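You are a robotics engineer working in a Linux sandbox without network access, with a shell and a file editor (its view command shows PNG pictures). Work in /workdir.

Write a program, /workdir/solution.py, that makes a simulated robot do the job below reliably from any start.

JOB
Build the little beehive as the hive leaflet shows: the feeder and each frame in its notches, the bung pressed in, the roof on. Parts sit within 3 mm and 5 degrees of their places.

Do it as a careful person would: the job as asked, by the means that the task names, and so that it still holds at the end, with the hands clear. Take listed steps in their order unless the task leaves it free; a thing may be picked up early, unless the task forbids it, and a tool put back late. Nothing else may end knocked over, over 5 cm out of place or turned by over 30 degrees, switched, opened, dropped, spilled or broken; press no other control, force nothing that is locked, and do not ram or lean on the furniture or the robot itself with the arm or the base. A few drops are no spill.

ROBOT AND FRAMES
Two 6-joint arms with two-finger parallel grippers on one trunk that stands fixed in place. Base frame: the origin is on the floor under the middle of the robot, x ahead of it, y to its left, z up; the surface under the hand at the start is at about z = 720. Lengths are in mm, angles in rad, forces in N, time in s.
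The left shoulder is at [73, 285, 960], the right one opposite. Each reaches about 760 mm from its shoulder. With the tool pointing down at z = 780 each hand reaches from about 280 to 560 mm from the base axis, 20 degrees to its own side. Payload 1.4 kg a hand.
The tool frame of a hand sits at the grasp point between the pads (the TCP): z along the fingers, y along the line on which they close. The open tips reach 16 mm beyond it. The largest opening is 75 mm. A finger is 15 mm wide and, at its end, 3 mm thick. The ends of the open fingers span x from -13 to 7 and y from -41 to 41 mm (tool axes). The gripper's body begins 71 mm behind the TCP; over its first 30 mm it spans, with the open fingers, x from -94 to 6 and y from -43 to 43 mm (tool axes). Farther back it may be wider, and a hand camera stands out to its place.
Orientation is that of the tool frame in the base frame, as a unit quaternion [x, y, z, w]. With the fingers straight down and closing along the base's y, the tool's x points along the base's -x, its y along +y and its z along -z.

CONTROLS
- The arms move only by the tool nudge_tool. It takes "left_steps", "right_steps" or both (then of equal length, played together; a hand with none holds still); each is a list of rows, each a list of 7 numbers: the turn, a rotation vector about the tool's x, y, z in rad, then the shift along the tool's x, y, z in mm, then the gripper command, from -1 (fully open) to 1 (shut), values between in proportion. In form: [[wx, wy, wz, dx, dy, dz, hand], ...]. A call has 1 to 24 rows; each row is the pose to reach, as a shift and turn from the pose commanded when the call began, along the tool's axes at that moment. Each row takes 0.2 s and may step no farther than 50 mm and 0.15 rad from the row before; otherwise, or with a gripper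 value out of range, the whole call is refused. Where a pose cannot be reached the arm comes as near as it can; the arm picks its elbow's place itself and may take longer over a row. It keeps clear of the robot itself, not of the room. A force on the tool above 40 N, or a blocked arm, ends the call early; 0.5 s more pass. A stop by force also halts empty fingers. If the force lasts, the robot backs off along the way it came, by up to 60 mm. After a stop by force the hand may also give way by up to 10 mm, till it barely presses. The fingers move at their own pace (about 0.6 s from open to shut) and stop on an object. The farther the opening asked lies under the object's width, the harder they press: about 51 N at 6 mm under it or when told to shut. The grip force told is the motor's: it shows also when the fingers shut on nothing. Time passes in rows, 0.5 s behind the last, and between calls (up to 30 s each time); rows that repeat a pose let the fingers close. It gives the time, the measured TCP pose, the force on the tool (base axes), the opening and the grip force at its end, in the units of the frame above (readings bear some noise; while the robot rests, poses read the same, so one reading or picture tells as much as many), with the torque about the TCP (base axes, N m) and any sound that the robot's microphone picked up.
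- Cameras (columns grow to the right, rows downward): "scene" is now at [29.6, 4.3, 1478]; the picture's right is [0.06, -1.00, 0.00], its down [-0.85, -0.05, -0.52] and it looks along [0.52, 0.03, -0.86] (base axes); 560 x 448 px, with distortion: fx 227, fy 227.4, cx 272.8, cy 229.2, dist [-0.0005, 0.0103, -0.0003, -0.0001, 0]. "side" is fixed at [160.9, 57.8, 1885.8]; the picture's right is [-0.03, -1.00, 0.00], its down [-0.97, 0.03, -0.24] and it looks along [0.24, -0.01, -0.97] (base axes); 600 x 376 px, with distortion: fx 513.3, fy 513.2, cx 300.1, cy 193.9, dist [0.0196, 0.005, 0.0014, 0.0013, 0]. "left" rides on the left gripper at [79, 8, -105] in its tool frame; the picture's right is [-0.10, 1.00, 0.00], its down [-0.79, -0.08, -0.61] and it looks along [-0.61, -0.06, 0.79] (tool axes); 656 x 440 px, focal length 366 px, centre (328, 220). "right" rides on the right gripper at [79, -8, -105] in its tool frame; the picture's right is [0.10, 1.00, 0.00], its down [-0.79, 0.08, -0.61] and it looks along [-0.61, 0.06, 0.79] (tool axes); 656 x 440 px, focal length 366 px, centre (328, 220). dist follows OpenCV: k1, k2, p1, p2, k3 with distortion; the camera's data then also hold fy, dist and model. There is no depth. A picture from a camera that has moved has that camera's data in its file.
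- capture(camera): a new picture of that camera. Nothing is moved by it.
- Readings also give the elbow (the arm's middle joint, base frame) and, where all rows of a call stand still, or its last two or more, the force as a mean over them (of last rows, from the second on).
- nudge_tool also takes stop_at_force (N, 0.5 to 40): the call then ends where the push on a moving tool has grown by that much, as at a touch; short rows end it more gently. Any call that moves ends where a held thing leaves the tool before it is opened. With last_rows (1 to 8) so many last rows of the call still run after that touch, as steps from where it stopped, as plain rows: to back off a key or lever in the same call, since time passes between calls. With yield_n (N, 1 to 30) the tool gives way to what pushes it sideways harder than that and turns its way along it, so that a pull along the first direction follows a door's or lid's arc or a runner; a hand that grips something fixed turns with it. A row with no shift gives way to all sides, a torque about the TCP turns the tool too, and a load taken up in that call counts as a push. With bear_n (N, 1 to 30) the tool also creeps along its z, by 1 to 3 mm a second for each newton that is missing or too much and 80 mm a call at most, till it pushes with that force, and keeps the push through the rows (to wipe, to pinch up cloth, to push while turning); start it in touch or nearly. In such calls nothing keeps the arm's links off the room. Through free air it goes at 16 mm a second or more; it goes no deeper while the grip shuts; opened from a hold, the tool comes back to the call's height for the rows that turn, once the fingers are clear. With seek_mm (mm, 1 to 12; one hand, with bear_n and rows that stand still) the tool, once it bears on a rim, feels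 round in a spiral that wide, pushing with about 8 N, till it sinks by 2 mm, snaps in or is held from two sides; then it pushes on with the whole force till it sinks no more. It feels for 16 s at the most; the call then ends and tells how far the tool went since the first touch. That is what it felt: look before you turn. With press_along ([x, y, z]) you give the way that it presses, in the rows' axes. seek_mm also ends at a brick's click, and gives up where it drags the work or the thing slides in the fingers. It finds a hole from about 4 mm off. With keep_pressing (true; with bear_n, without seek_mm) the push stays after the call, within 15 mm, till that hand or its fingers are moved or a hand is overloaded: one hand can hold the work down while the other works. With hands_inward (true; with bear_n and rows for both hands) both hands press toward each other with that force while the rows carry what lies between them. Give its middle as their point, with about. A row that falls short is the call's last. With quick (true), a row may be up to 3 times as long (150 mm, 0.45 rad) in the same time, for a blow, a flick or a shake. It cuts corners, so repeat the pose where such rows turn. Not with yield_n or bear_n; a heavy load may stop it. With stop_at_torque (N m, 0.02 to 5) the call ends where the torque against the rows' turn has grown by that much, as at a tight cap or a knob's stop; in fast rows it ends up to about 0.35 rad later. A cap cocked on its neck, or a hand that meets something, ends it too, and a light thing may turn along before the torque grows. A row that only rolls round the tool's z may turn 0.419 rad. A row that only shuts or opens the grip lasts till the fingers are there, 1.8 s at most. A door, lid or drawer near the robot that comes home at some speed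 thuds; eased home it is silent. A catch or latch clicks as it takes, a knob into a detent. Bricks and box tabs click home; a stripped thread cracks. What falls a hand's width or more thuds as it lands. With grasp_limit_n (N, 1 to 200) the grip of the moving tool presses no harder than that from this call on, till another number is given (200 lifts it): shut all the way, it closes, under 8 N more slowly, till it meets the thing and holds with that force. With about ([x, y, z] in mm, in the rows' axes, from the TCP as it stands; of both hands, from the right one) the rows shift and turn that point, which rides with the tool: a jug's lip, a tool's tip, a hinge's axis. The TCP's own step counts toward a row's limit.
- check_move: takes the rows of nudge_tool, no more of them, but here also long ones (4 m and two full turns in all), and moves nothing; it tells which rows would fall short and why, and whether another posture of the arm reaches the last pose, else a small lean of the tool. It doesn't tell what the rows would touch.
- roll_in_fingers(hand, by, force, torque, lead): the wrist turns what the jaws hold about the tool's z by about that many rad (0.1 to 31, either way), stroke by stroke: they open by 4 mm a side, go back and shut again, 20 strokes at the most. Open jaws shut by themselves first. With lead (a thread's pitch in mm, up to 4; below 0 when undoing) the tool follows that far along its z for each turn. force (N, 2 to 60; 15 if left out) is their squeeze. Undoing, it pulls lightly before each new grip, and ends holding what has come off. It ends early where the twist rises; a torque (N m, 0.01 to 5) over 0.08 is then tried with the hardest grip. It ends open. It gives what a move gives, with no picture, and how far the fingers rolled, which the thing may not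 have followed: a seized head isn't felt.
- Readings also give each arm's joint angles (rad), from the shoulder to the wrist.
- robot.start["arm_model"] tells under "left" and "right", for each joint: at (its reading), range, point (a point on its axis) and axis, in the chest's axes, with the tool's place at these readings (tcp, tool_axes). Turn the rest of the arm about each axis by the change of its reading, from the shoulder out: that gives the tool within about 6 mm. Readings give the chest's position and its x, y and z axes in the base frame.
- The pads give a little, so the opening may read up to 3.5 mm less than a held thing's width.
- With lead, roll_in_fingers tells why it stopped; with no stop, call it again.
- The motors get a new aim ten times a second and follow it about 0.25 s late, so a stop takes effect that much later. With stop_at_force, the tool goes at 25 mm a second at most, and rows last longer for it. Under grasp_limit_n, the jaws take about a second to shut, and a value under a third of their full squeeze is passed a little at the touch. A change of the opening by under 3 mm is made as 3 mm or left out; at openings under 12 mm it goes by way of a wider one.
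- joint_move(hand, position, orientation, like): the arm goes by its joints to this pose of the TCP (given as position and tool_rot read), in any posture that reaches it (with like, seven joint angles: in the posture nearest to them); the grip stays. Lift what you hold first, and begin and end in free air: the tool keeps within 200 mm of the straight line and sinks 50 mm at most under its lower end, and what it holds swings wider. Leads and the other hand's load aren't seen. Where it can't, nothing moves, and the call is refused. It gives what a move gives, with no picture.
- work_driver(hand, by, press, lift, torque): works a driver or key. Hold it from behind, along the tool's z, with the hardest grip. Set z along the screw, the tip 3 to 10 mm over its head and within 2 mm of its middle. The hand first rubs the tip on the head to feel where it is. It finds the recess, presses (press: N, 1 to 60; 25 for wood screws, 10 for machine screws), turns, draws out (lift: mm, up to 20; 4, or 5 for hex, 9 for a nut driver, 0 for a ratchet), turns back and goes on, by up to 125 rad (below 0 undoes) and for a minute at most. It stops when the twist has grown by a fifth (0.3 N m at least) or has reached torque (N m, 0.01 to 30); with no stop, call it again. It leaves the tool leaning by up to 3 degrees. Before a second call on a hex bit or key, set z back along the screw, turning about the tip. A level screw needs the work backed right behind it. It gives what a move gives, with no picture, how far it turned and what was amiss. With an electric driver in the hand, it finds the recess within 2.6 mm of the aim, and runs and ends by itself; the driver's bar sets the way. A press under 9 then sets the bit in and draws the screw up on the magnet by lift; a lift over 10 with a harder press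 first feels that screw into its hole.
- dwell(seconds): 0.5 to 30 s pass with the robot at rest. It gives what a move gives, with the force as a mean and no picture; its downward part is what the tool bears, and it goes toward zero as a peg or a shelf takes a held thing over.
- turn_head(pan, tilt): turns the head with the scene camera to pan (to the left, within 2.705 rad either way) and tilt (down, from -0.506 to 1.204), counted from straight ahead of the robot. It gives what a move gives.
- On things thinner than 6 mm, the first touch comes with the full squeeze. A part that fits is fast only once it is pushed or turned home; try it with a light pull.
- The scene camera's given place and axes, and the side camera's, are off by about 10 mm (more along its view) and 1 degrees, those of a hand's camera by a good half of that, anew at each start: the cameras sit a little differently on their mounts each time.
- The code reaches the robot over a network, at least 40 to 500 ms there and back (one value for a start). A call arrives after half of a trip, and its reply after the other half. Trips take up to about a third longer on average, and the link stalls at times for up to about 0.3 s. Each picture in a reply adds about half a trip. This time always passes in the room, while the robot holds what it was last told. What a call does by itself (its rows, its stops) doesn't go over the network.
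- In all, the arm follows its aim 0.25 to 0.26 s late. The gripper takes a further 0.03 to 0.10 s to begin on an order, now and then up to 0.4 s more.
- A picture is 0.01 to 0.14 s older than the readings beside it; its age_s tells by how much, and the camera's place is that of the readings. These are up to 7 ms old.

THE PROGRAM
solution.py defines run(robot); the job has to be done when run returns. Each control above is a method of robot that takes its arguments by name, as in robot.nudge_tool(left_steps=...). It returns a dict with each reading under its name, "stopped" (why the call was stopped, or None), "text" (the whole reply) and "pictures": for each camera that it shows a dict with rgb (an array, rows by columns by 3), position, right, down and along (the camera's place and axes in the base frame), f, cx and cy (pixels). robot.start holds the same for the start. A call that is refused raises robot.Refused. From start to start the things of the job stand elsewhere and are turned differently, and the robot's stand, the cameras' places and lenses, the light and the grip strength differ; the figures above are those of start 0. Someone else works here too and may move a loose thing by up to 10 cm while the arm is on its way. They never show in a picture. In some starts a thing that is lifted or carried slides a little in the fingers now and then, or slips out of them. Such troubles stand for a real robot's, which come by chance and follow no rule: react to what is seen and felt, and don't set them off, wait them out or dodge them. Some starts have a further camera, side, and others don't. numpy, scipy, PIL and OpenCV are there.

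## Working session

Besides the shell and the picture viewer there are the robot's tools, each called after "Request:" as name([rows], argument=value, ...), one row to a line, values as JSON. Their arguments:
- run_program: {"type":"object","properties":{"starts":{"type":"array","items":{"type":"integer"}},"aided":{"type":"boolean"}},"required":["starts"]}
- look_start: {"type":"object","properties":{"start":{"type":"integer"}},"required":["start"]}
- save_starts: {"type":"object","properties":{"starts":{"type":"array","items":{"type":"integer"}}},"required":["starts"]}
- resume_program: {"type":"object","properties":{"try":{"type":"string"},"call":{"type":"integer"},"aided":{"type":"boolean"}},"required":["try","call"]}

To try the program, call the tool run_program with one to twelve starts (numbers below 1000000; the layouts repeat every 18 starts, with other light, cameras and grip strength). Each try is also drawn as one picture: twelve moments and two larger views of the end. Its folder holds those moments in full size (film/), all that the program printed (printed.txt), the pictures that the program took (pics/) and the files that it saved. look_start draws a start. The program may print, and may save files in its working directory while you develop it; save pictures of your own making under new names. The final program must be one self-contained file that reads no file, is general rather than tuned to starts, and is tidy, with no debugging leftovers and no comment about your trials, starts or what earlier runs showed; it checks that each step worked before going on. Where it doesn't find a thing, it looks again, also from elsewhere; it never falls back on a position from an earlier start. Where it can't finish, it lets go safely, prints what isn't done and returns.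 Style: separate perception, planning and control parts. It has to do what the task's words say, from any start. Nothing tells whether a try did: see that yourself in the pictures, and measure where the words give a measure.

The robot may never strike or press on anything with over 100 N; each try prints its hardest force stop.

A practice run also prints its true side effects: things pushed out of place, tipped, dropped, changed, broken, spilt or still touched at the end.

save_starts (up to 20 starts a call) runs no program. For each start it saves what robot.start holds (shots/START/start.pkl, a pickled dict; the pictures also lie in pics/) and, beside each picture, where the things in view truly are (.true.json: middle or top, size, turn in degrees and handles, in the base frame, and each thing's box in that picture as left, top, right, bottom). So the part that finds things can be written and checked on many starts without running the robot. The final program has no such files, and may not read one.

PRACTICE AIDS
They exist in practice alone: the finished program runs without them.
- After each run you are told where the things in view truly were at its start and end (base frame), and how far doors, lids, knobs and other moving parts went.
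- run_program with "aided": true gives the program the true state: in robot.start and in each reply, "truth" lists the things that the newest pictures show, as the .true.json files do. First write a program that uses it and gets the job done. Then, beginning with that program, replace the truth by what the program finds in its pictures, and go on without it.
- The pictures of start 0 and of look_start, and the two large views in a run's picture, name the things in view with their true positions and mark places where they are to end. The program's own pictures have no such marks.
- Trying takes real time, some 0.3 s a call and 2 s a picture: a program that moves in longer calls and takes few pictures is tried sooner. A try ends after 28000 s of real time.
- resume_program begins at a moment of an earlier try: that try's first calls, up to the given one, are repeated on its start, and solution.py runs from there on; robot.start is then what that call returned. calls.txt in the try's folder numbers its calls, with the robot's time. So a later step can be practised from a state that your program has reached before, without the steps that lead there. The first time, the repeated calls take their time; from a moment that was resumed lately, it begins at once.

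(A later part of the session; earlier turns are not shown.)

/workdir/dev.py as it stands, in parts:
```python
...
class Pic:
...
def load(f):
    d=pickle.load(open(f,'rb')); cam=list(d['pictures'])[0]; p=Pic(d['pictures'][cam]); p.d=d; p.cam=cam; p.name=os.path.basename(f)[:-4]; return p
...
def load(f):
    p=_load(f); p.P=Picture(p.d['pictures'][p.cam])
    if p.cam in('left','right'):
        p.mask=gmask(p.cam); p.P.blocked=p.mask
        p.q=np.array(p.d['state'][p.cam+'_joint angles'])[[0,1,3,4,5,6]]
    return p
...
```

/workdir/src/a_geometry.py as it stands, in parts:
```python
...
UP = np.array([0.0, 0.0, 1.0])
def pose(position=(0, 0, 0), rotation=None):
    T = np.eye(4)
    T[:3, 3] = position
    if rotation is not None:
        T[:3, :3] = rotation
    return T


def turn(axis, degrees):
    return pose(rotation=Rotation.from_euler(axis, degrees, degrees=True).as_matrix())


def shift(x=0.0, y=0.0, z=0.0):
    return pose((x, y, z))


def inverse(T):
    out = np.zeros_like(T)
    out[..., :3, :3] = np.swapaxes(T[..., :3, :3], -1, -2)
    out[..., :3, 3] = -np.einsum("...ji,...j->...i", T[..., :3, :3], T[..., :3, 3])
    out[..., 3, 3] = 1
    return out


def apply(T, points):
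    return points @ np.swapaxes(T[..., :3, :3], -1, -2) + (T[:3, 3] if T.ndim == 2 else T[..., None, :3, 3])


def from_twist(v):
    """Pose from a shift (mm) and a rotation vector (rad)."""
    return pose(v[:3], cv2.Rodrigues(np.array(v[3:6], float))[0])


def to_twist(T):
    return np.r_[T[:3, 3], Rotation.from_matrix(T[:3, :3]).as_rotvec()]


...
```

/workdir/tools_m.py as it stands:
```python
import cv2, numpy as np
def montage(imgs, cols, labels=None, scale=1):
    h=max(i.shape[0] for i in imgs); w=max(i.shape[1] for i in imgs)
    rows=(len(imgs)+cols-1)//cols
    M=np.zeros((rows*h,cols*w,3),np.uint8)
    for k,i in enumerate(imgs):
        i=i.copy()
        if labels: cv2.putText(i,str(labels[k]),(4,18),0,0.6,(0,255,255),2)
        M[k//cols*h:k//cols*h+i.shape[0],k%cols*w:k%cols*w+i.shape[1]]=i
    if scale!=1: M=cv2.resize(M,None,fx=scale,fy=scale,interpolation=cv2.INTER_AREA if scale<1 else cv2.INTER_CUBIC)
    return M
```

View /workdir/v/a.png

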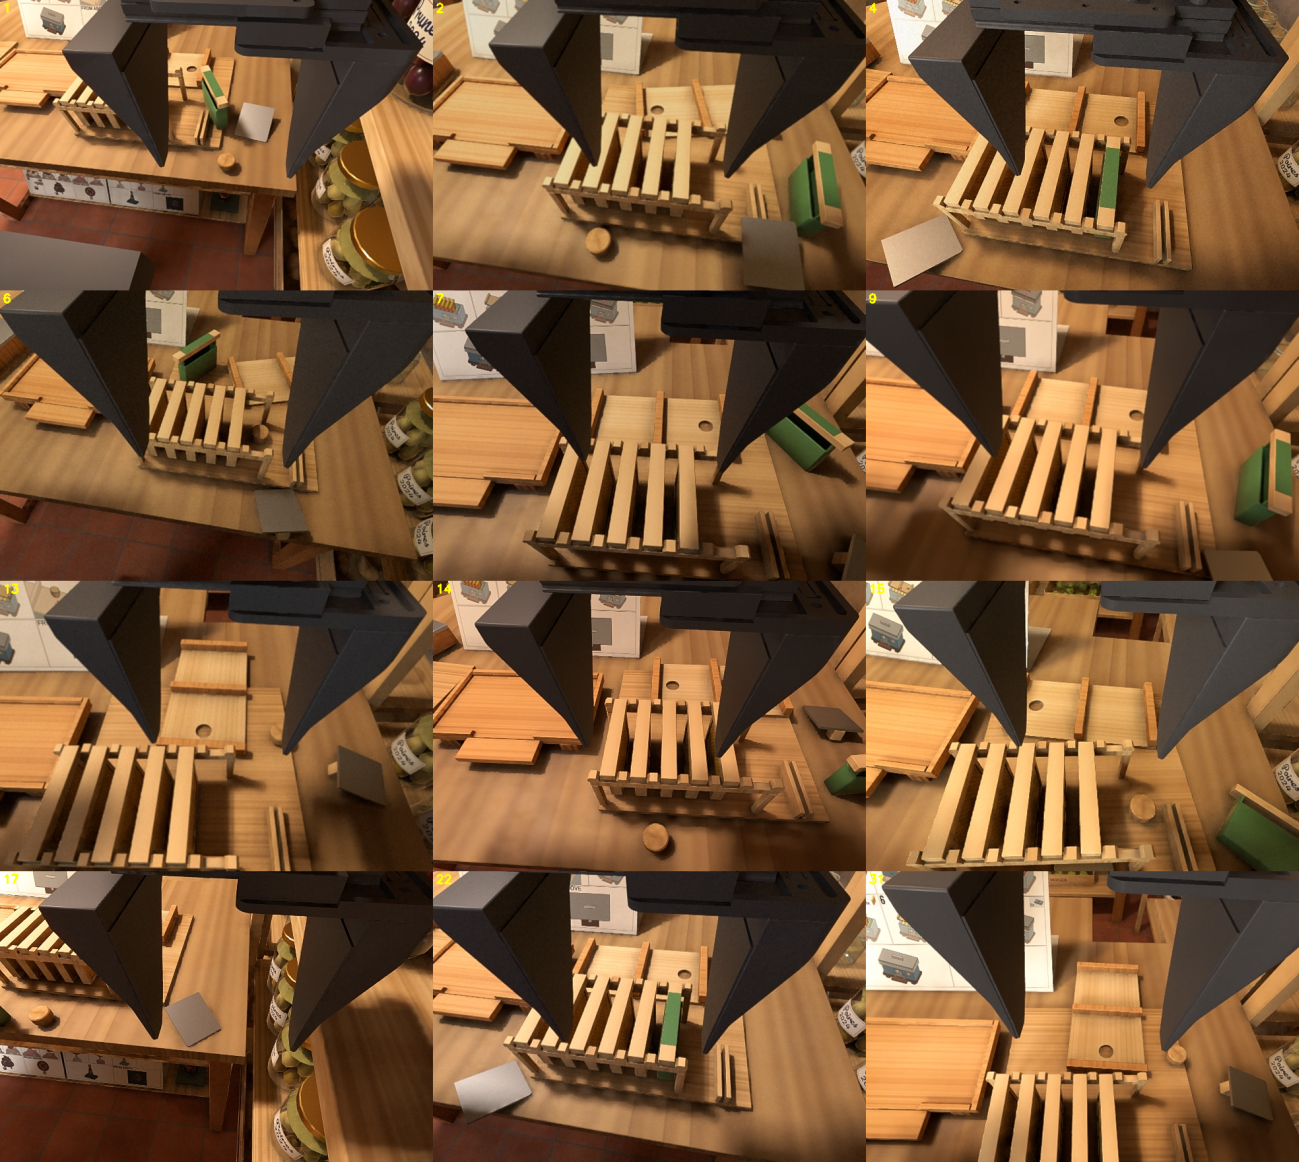

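View /workdir/v/b.png

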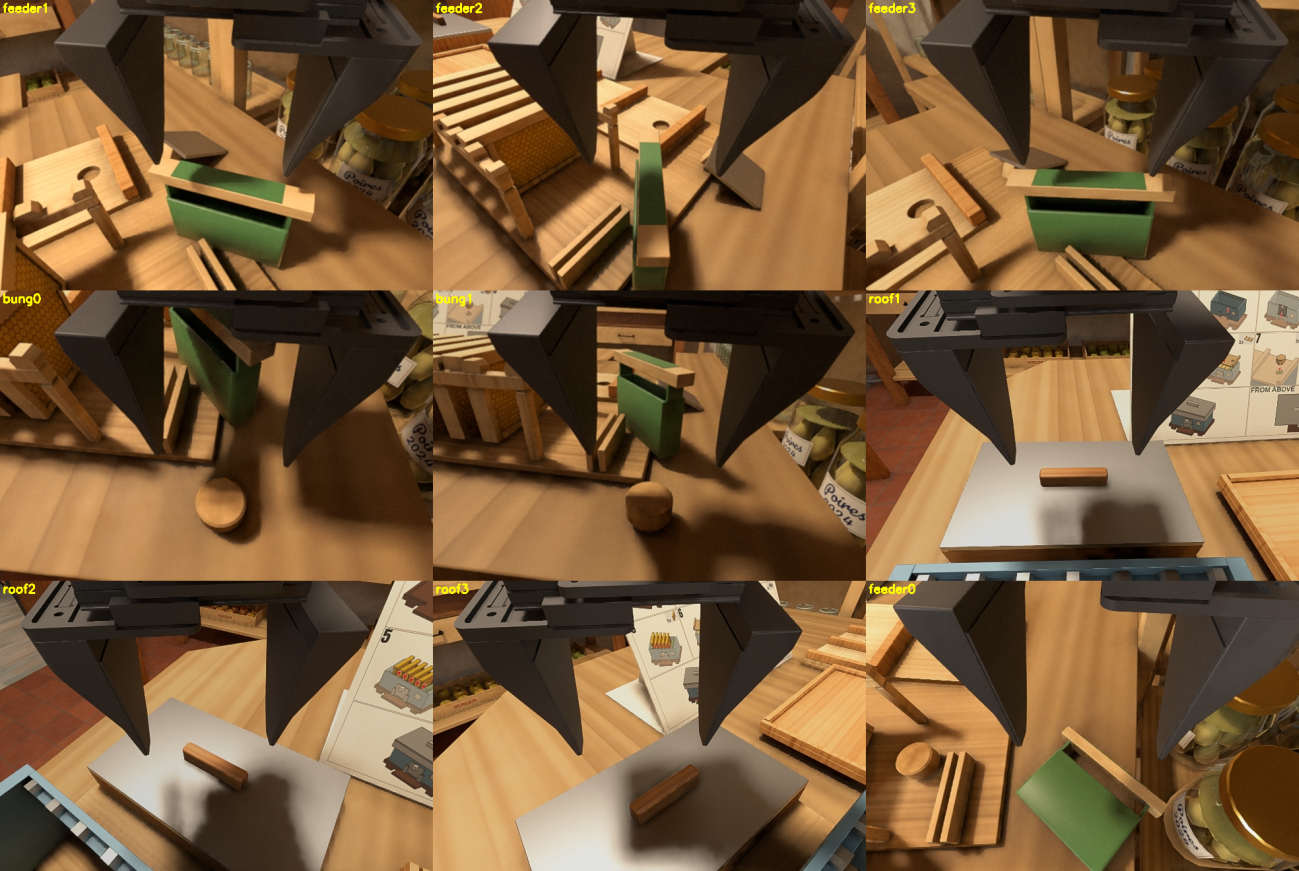

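```bash
cd /workdir; cat > src/b_arm.py <<'E'
# ======================================================================================
# The robot: kinematics and shape
# ======================================================================================

SIDE = {"left": 1, "right": -1}
OTHER = {"left": "right", "right": "left"}
DOWN = pose(rotation=np.diag([-1.0, 1.0, -1.0]))
OPEN_WIDTH = 75.0
JOINT_LOW = np.array([-2.3, -1.536, 0.035, -1.536, -1.536, -2.059])
JOINT_HIGH = np.array([2.3, 2.059, 3.054, 1.536, 1.536, 2.059])
JOINT_AXES = (2, 1, 1, 1, 0, 2)
UPPER_ARM, FOREARM, WRIST = 264.0, np.array([-60.0, 0.0, 245.0]), 74.0
TCP_OFFSET = np.array([44.0, 0.0, 166.3])
CAMERA_MOUNT = {"left": from_twist(np.r_[79, 7.5, -105, np.radians([-28.36, -31.36, 91.76])]),
                "right": from_twist(np.r_[79, -7.5, -105, np.radians([-30.54, -27.72, 81.13])])}


def shoulder(hand):
    return shift(60, 300 * SIDE[hand], 960)


def hinge(axis, angle):
    T = np.zeros(np.shape(angle) + (4, 4))
    i, j = (axis + 1) % 3, (axis + 2) % 3
    T[..., axis, axis] = T[..., 3, 3] = 1
    T[..., i, i] = T[..., j, j] = np.cos(angle)
    T[..., j, i] = np.sin(angle)
    T[..., i, j] = -np.sin(angle)
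    return T


LINK_STEPS = (pose(), shift(x=20), shift(z=UPPER_ARM), pose(FOREARM) @ turn("y", 180), shift(z=-WRIST), pose())


def link_poses(base, q):
    """Poses of the six links and of the tool, for any number of postures."""
    poses = [base]
    for k, (step, axis) in enumerate(zip(LINK_STEPS, JOINT_AXES)):
        poses.append(poses[-1] @ step @ hinge(axis, q[..., k]))
    return np.stack(poses[1:] + [poses[-1] @ DOWN @ pose(TCP_OFFSET)], -3)


def joint_angles(base, tool):
    """Elbow-up postures for tool poses, and how far inside their range they lie (below zero: out of reach)."""
    wrist = inverse(base) @ tool @ pose(-TCP_OFFSET) @ DOWN
    x, y, z = (wrist[..., k, 3] for k in range(3))
    heading = np.arctan2(y, x)
    M = hinge(2, -heading) @ wrist
    pitch = np.arctan2(M[..., 0, 2], M[..., 2, 2])
    out, up = np.hypot(x, y) - 20 + WRIST * np.sin(pitch), z + WRIST * np.cos(pitch)
    reach, forearm = np.hypot(out, up), np.linalg.norm(FOREARM)
    bend = np.arccos(np.clip((reach ** 2 - UPPER_ARM ** 2 - forearm ** 2) / (2 * UPPER_ARM * forearm), -1, 1))
    lean = np.arctan2(out, up) - np.arctan2(forearm * np.sin(bend), UPPER_ARM + forearm * np.cos(bend))
    elbow = bend + np.arctan2(-FOREARM[0], FOREARM[2])
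    q = np.stack([heading, lean, elbow, pitch - lean - elbow + np.pi, np.arcsin(np.clip(-M[..., 1, 2], -1, 1)),
                  np.arctan2(M[..., 1, 0], M[..., 1, 1])], -1)
    return q, np.minimum(joint_margin(q), (UPPER_ARM + forearm - reach) / 100)


def joint_margin(q):
    return np.minimum(q - JOINT_LOW, JOINT_HIGH - q).min(-1)


def gravity_torques(poses, load=0.0, load_at=(0, 0, 0)):
    """Torques (N m) that the weight of the links and of a load (kg, in tool axes) puts on the joints."""
    masses = ((1, (0, 0, 132), 1.3), (2, FOREARM / 2, 1.0), (3, (0, 0, -37), 0.45), (4, (0, 0, 0), 0.4),
              (6, (-35, 0, -100), 0.6), (6, load_at, load))
    torques = np.zeros(6)
    for link, centre, mass in masses:
        point = apply(poses[link], np.array(centre, float))
        for k in range(min(link + 1, 6)):
            torques[k] += np.cross(point - poses[k, :3, 3], -9.81e-3 * mass * UP) @ poses[k, :3, JOINT_AXES[k]]
    return torques
E
cat > t1.py <<'E'
from dev import *
exec(open('src/b_arm.py').read())
E=[];M={'left':[],'right':[]}
for f in sorted(glob.glob('runs/007_start0/*.pkl')):
    d=pickle.load(open(f,'rb')); h=list(d['pictures'])[0]; s=d['state']
    T=pose(s[h+'_position'],Rotation.from_quat(s[h+'_tool_rot']).as_matrix()); q,m=joint_angles(shoulder(h),T)
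    r=np.array(s[h+'_joint angles'])[[0,1,3,4,5,6]]; sg=-SIDE[h]; r=np.array([sg*r[0],r[1],r[2],r[3],sg*(np.pi/2-r[4]),-sg*r[5]])
    E.append(np.r_[(q-r)*1000,to_twist(inverse(T)@link_poses(shoulder(h),q)[-1])]); M[h].append(to_twist(inverse(T@CAMERA_MOUNT[h])@Pic(d['pictures'][h]).T)*[1,1,1,57,57,57])
print(np.mean(E,0),np.std(E,0))
for h in M: print(h,np.mean(M[h],0),np.std(M[h],0)); print(np.array(M[h])[:14])
E
python t1.py
```

```text
[ 0.02  0.13 -0.03 -0.05 -0.02 -0.07 -0.    0.   -0.   -0.   -0.    0.  ] [0.95 1.37 2.14 1.77 1.02 1.29 0.   0.   0.   0.   0.   0.  ]
left [-0.11  0.09 -0.02 -0.09  0.01 -0.01] [0.42 0.41 0.43 0.06 0.08 0.08]
[[ 0.03 -0.04 -0.95 -0.13  0.07 -0.13]
 [-1.27  0.06 -0.18 -0.05 -0.1  -0.06]
 [-0.66 -0.25 -0.31 -0.01  0.01 -0.08]
 [-0.31 -0.2  -0.27 -0.05  0.04 -0.  ]
 [-0.56 -1.37 -0.81 -0.11  0.    0.01]
 [-0.2  -0.73 -0.9  -0.08  0.01 -0.02]
 [-0.13 -0.62  0.02 -0.01  0.06 -0.06]
 [-0.48  0.4  -0.36 -0.06  0.   -0.21]
 [-0.25 -0.23 -0.18 -0.05  0.09  0.01]
 [-0.23 -0.23 -0.54 -0.11  0.01 -0.  ]
 [-0.22  0.06 -0.23 -0.22 -0.18 -0.04]
 [ 0.09  0.3   0.09 -0.02  0.06 -0.15]
 [-0.38  0.44  0.18 -0.07  0.03  0.13]
 [-0.1   0.58  0.08 -0.18  0.06  0.09]]
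right [ 0.05 -0.66  0.48 -0.06 -0.02 -0.05] [0.53 0.56 0.39 0.12 0.11 0.12]
[[ 1.29  0.45 -0.58 -0.44  0.1   0.19]
 [-0.88 -0.16  0.65  0.1  -0.12 -0.11]
 [-0.59 -0.61  0.38 -0.02  0.07 -0.13]
 [-0.47 -1.09  0.92  0.05 -0.01  0.02]
 [ 0.01 -0.97  0.91 -0.11 -0.01 -0.02]
 [-0.18 -0.83  0.48 -0.1  -0.   -0.03]
 [-0.17 -0.9   0.41 -0.09 -0.   -0.04]
 [-0.18 -0.83  0.48 -0.09  0.   -0.03]
 [-0.27 -0.83  0.34 -0.09  0.02 -0.04]
 [-0.07 -0.81  0.35 -0.09 -0.02 -0.01]
 [-0.38 -0.07  0.6  -0.17  0.01 -0.19]
 [ 1.37 -0.44  1.13 -0.04  0.11 -0.29]
 [ 0.06 -0.49  0.73  0.03 -0.03  0.05]
 [ 0.17 -1.53  0.21 -0.12  0.11 -0.21]]
```

```bash
cd /workdir; cat > t1.py <<'E'
from dev import *
exec(open('src/b_arm.py').read())
for h in SIDE:
  M=[]
  for i in range(36):
    s=pickle.load(open(f'shots/{i}/start.pkl','rb'))
    T=pose(s[h+'_position'],Rotation.from_quat(s[h+'_tool_rot']).as_matrix()); M.append(to_twist(inverse(T)@Pic(s['pictures'][h]).T)*[1,1,1,57.2958,57.2958,57.2958])
  print(h,np.mean(M,0),np.std(M,0),[round(pickle.load(open(f'shots/{i}/start.pkl','rb'))[h+'_position'][1]) for i in range(18)])
E
python t1.py; python - <<'E'
import pickle
d=pickle.load(open('/workdir/runs/007_start0/box03.pkl','rb')); print({k:v for k,v in d.items() if k not in('pictures','state')}); print(d['state'])
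E
```

```text
left [  79.4     7.56 -105.    -28.43  -31.35   91.74] [0.84 0.56 0.65 0.08 0.09 0.06] [13, 27, 78, 53, 31, 32, 83, 15, 47, 73, 28, -27, 5, 30, 9, -1, 39, 14]
right [  79.1    -7.8  -104.09  -30.57  -27.72   81.08] [0.32 0.31 0.18 0.07 0.06 0.07] [-270, -524, -254, -285, -283, -319, -267, -289, -507, -242, -250, -335, -258, -310, -243, -343, -216, -585]
{'stopped': None, 'text': 'taken', 'taken': '', 'truth': [{'name': 'hive box', 'centre': [395.0, 395.0, 782.0], 'size': [244.0, 142.0, 105.0], 'yaw': -93.0, 'tilt': 0, 'foot_top_z': [730.0, 835.0]}, {'name': 'entrance slide', 'centre': [560.0, -445.0, 731.0], 'size': [66.0, 24.0, 76.0], 'yaw': -170.0, 'tilt': 62, 'foot_top_z': [702.0, 760.0]}, {'name': 'comb frame', 'centre': [431.0, -137.0, 776.0], 'size': [18.0, 119.0, 81.0], 'yaw': -92.0, 'tilt': 0, 'foot_top_z': [736.0, 817.0]}, {'name': 'comb frame', 'centre': [430.0, -171.0, 776.0], 'size': [18.0, 119.0, 81.0], 'yaw': -92.0, 'tilt': 0, 'foot_top_z': [736.0, 817.0]}, {'name': 'comb frame', 'centre': [429.0, -205.0, 776.0], 'size': [18.0, 119.0, 81.0], 'yaw': -92.0, 'tilt': 0, 'foot_top_z': [736.0, 817.0]}, {'name': 'comb frame', 'centre': [428.0, -239.0, 776.0], 'size': [18.0, 119.0, 81.0], 'yaw': -92.0, 'tilt': 0, 'foot_top_z': [736.0, 817.0]}, {'name': 'comb frame', 'centre': [427.0, -273.0, 776.0], 'size': [18.0, 119.0, 81.0], 'yaw': -92.0, 'tilt': 0, 'foot_top_z': [736.0, 817.0]}, {'name': 'syrup feeder', 'centre': [429.0, -413.0, 770.0], 'size': [24.0, 119.0, 81.0], 'yaw': -54.0, 'tilt': 0, 'foot_top_z': [730.0, 811.0]}, {'name': 'crown board', 'centre': [590.0, -242.0, 743.0], 'size': [244.0, 133.0, 26.0], 'yaw': -92.0, 'tilt': 0, 'foot_top_z': [730.0, 756.0]}, {'name': 'hive roof', 'centre': [581.0, 384.0, 763.0], 'size': [264.0, 153.0, 66.0], 'yaw':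 -93.0, 'tilt': 0, 'foot_top_z': [730.0, 796.0]}, {'name': 'cork bung', 'centre': [319.0, -428.0, 731.0], 'size': [32.0, 32.0, 23.0], 'yaw': 175.0, 'tilt': 0, 'foot_top_z': [720.0, 743.0]}, {'name': 'hive box board', 'centre': [491.0, 390.0, 725.0], 'size': [280.0, 340.0, 10.0], 'yaw': -93.0, 'tilt': 0, 'foot_top_z': [720.0, 730.0]}, {'name': 'frame board', 'centre': [509.0, -270.0, 767.0], 'size': [310.0, 300.0, 95.0], 'yaw': -92.0, 'tilt': 0, 'foot_top_z': [720.0, 815.0]}, {'name': 'bottled plums jar', 'centre': [313.0, -670.0, 1003.0], 'size': [98.0, 98.0, 166.0], 'yaw': -176.0, 'tilt': 0, 'foot_top_z': [920.0, 1086.0]}, {'name': 'hive floor', 'centre': [495.0, 50.0, 739.0], 'size': [266.0, 194.0, 38.0], 'yaw': -90.0, 'tilt': 0, 'foot_top_z': [720.0, 758.0]}, {'name': 'bottled plums jar', 'centre': [436.0, -670.0, 1003.0], 'size': [98.0, 98.0, 166.0], 'yaw': 168.0, 'tilt': 0, 'foot_top_z': [920.0, 1086.0]}]}
{'stopped': None, 'text': "t: 40.1\nleft_position: [389.1, 321.7, 940.2]\nleft_tool_rot: [-0.454, 0.877, 0.155, -0.021]\nleft_force: [3.1, 1.3, 0.2]\nleft_wrist_torque: [-0.03, 0.02, -0.04]\nleft_width: 74.9\nleft_grasp_force: 0.1\nleft_joint angles: [-0.04, 0.497, 0.0, 1.377, 1.442, 1.833, 0.939]\nleft_elbow: [205.9, 305.9, 1191.9]\nright_position: [302.9, -329.5, 979.6]\nright_tool_rot: [-0.001, 0.996, -0.002, 0.086]\nright_force: [0.2, 0.5, 0.3]\nright_wrist_torque: [0.02, 0.0, 0.0]\nright_width: 74.9\nright_grasp_force: 0.1\nright_joint angles: [-0.113, -0.098, 0.0, 1.904, 1.164, 1.555, -0.112]\nright_elbow: [53.8, -299.1, 1223.1]\nleft joints allow a turn about the tool's z of: [3.142, -1.047]\nchest position: [-0.0, 0.2, 960.0]\nchest axes: [[1.0, 0.0, 0.0], [0.0, 1.0, 0.0], [0.0, 0.0, 1.0]]\nhead pan, tilt: [0.058, 1.028]", 't': 40.1, 'left_position': [389.1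, 321.7, 940.2], 'left_tool_rot': [-0.454, 0.877, 0.155, -0.021], 'left_force': [3.1, 1.3, 0.2], 'left_wrist_torque': [-0.03, 0.02, -0.04], 'left_width': 74.9, 'left_grasp_force': 0.1, 'left_joint angles': [-0.04, 0.497, 0.0, 1.377, 1.442, 1.833, 0.939], 'left_elbow': [205.9, 305.9, 1191.9], 'right_position': [302.9, -329.5, 979.6], 'right_tool_rot': [-0.001, 0.996, -0.002, 0.086], 'right_force': [0.2, 0.5, 0.3], 'right_wrist_torque': [0.02, 0.0, 0.0], 'right_width': 74.9, 'right_grasp_force': 0.1, 'right_joint angles': [-0.113, -0.098, 0.0, 1.904, 1.164, 1.555, -0.112], 'right_elbow': [53.8, -299.1, 1223.1], "left joints allow a turn about the tool's z of": [3.142, -1.047], 'chest position': [-0.0, 0.2, 960.0], 'chest axes': [[1.0, 0.0, 0.0], [0.0, 1.0, 0.0], [0.0, 0.0, 1.0]], 'head pan, tilt': [0.058, 1.028], 'truth': [{'name': 'hive box', 'centre': [395.0, 395.0, 782.0], 'size': [244.0, 142.0, 105.0], 'yaw': -93.0, 'tilt': 0, 'foot_top_z': [730.0, 835.0]}, {'name': 'entrance slide', 'centre': [560.0, -445.0, 731.0], 'size': [66.0, 24.0, 76.0], 'yaw': -170.0, 'tilt': 62, 'foot_top_z': [702.0, 760.0]}, {'name': 'comb frame', 'centre': [431.0, -137.0, 776.0], 'size': [18.0, 119.0, 81.0], 'yaw': -92.0, 'tilt': 0, 'foot_top_z': [736.0, 817.0]}, {'name': 'comb frame', 'centre': [430.0, -171.0, 776.0], 'size': [18.0, 119.0, 81.0], 'yaw': -92.0, 'tilt': 0, 'foot_top_z': [736.0, 817.0]}, {'name': 'comb frame', 'centre': [429.0, -205.0, 776.0], 'size': [18.0, 119.0, 81.0], 'yaw': -92.0, 'tilt': 0, 'foot_top_z': [736.0, 817.0]}, {'name': 'comb frame', 'centre': [428.0, -239.0, 776.0], 'size': [18.0, 119.0, 81.0], 'yaw': -92.0, 'tilt': 0, 'foot_top_z': [736.0, 817.0]}, {'name': 'comb frame', 'centre': [427.0, -273.0, 776.0], 'size': [18.0, 119.0, 81.0], 'yaw': -92.0, 'tilt': 0, 'foot_top_z':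 [736.0, 817.0]}, {'name': 'syrup feeder', 'centre': [429.0, -413.0, 770.0], 'size': [24.0, 119.0, 81.0], 'yaw': -54.0, 'tilt': 0, 'foot_top_z': [730.0, 811.0]}, {'name': 'crown board', 'centre': [590.0, -242.0, 743.0], 'size': [244.0, 133.0, 26.0], 'yaw': -92.0, 'tilt': 0, 'foot_top_z': [730.0, 756.0]}, {'name': 'hive roof', 'centre': [581.0, 384.0, 763.0], 'size': [264.0, 153.0, 66.0], 'yaw': -93.0, 'tilt': 0, 'foot_top_z': [730.0, 796.0]}, {'name': 'cork bung', 'centre': [319.0, -428.0, 731.0], 'size': [32.0, 32.0, 23.0], 'yaw': 175.0, 'tilt': 0, 'foot_top_z': [720.0, 743.0]}, {'name': 'hive box board', 'centre': [491.0, 390.0, 725.0], 'size': [280.0, 340.0, 10.0], 'yaw': -93.0, 'tilt': 0, 'foot_top_z': [720.0, 730.0]}, {'name': 'frame board', 'centre': [509.0, -270.0, 767.0], 'size': [310.0, 300.0, 95.0], 'yaw': -92.0, 'tilt': 0, 'foot_top_z': [720.0, 815.0]}, {'name': 'bottled plums jar', 'centre': [313.0, -670.0, 1003.0], 'size': [98.0, 98.0, 166.0], 'yaw': -176.0, 'tilt': 0, 'foot_top_z': [920.0, 1086.0]}, {'name': 'hive floor', 'centre': [495.0, 50.0, 739.0], 'size': [266.0, 194.0, 38.0], 'yaw': -90.0, 'tilt': 0, 'foot_top_z': [720.0, 758.0]}, {'name': 'bottled plums jar', 'centre': [436.0, -670.0, 1003.0], 'size': [98.0, 98.0, 166.0], 'yaw': 168.0, 'tilt': 0, 'foot_top_z': [920.0, 1086.0]}]}
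```

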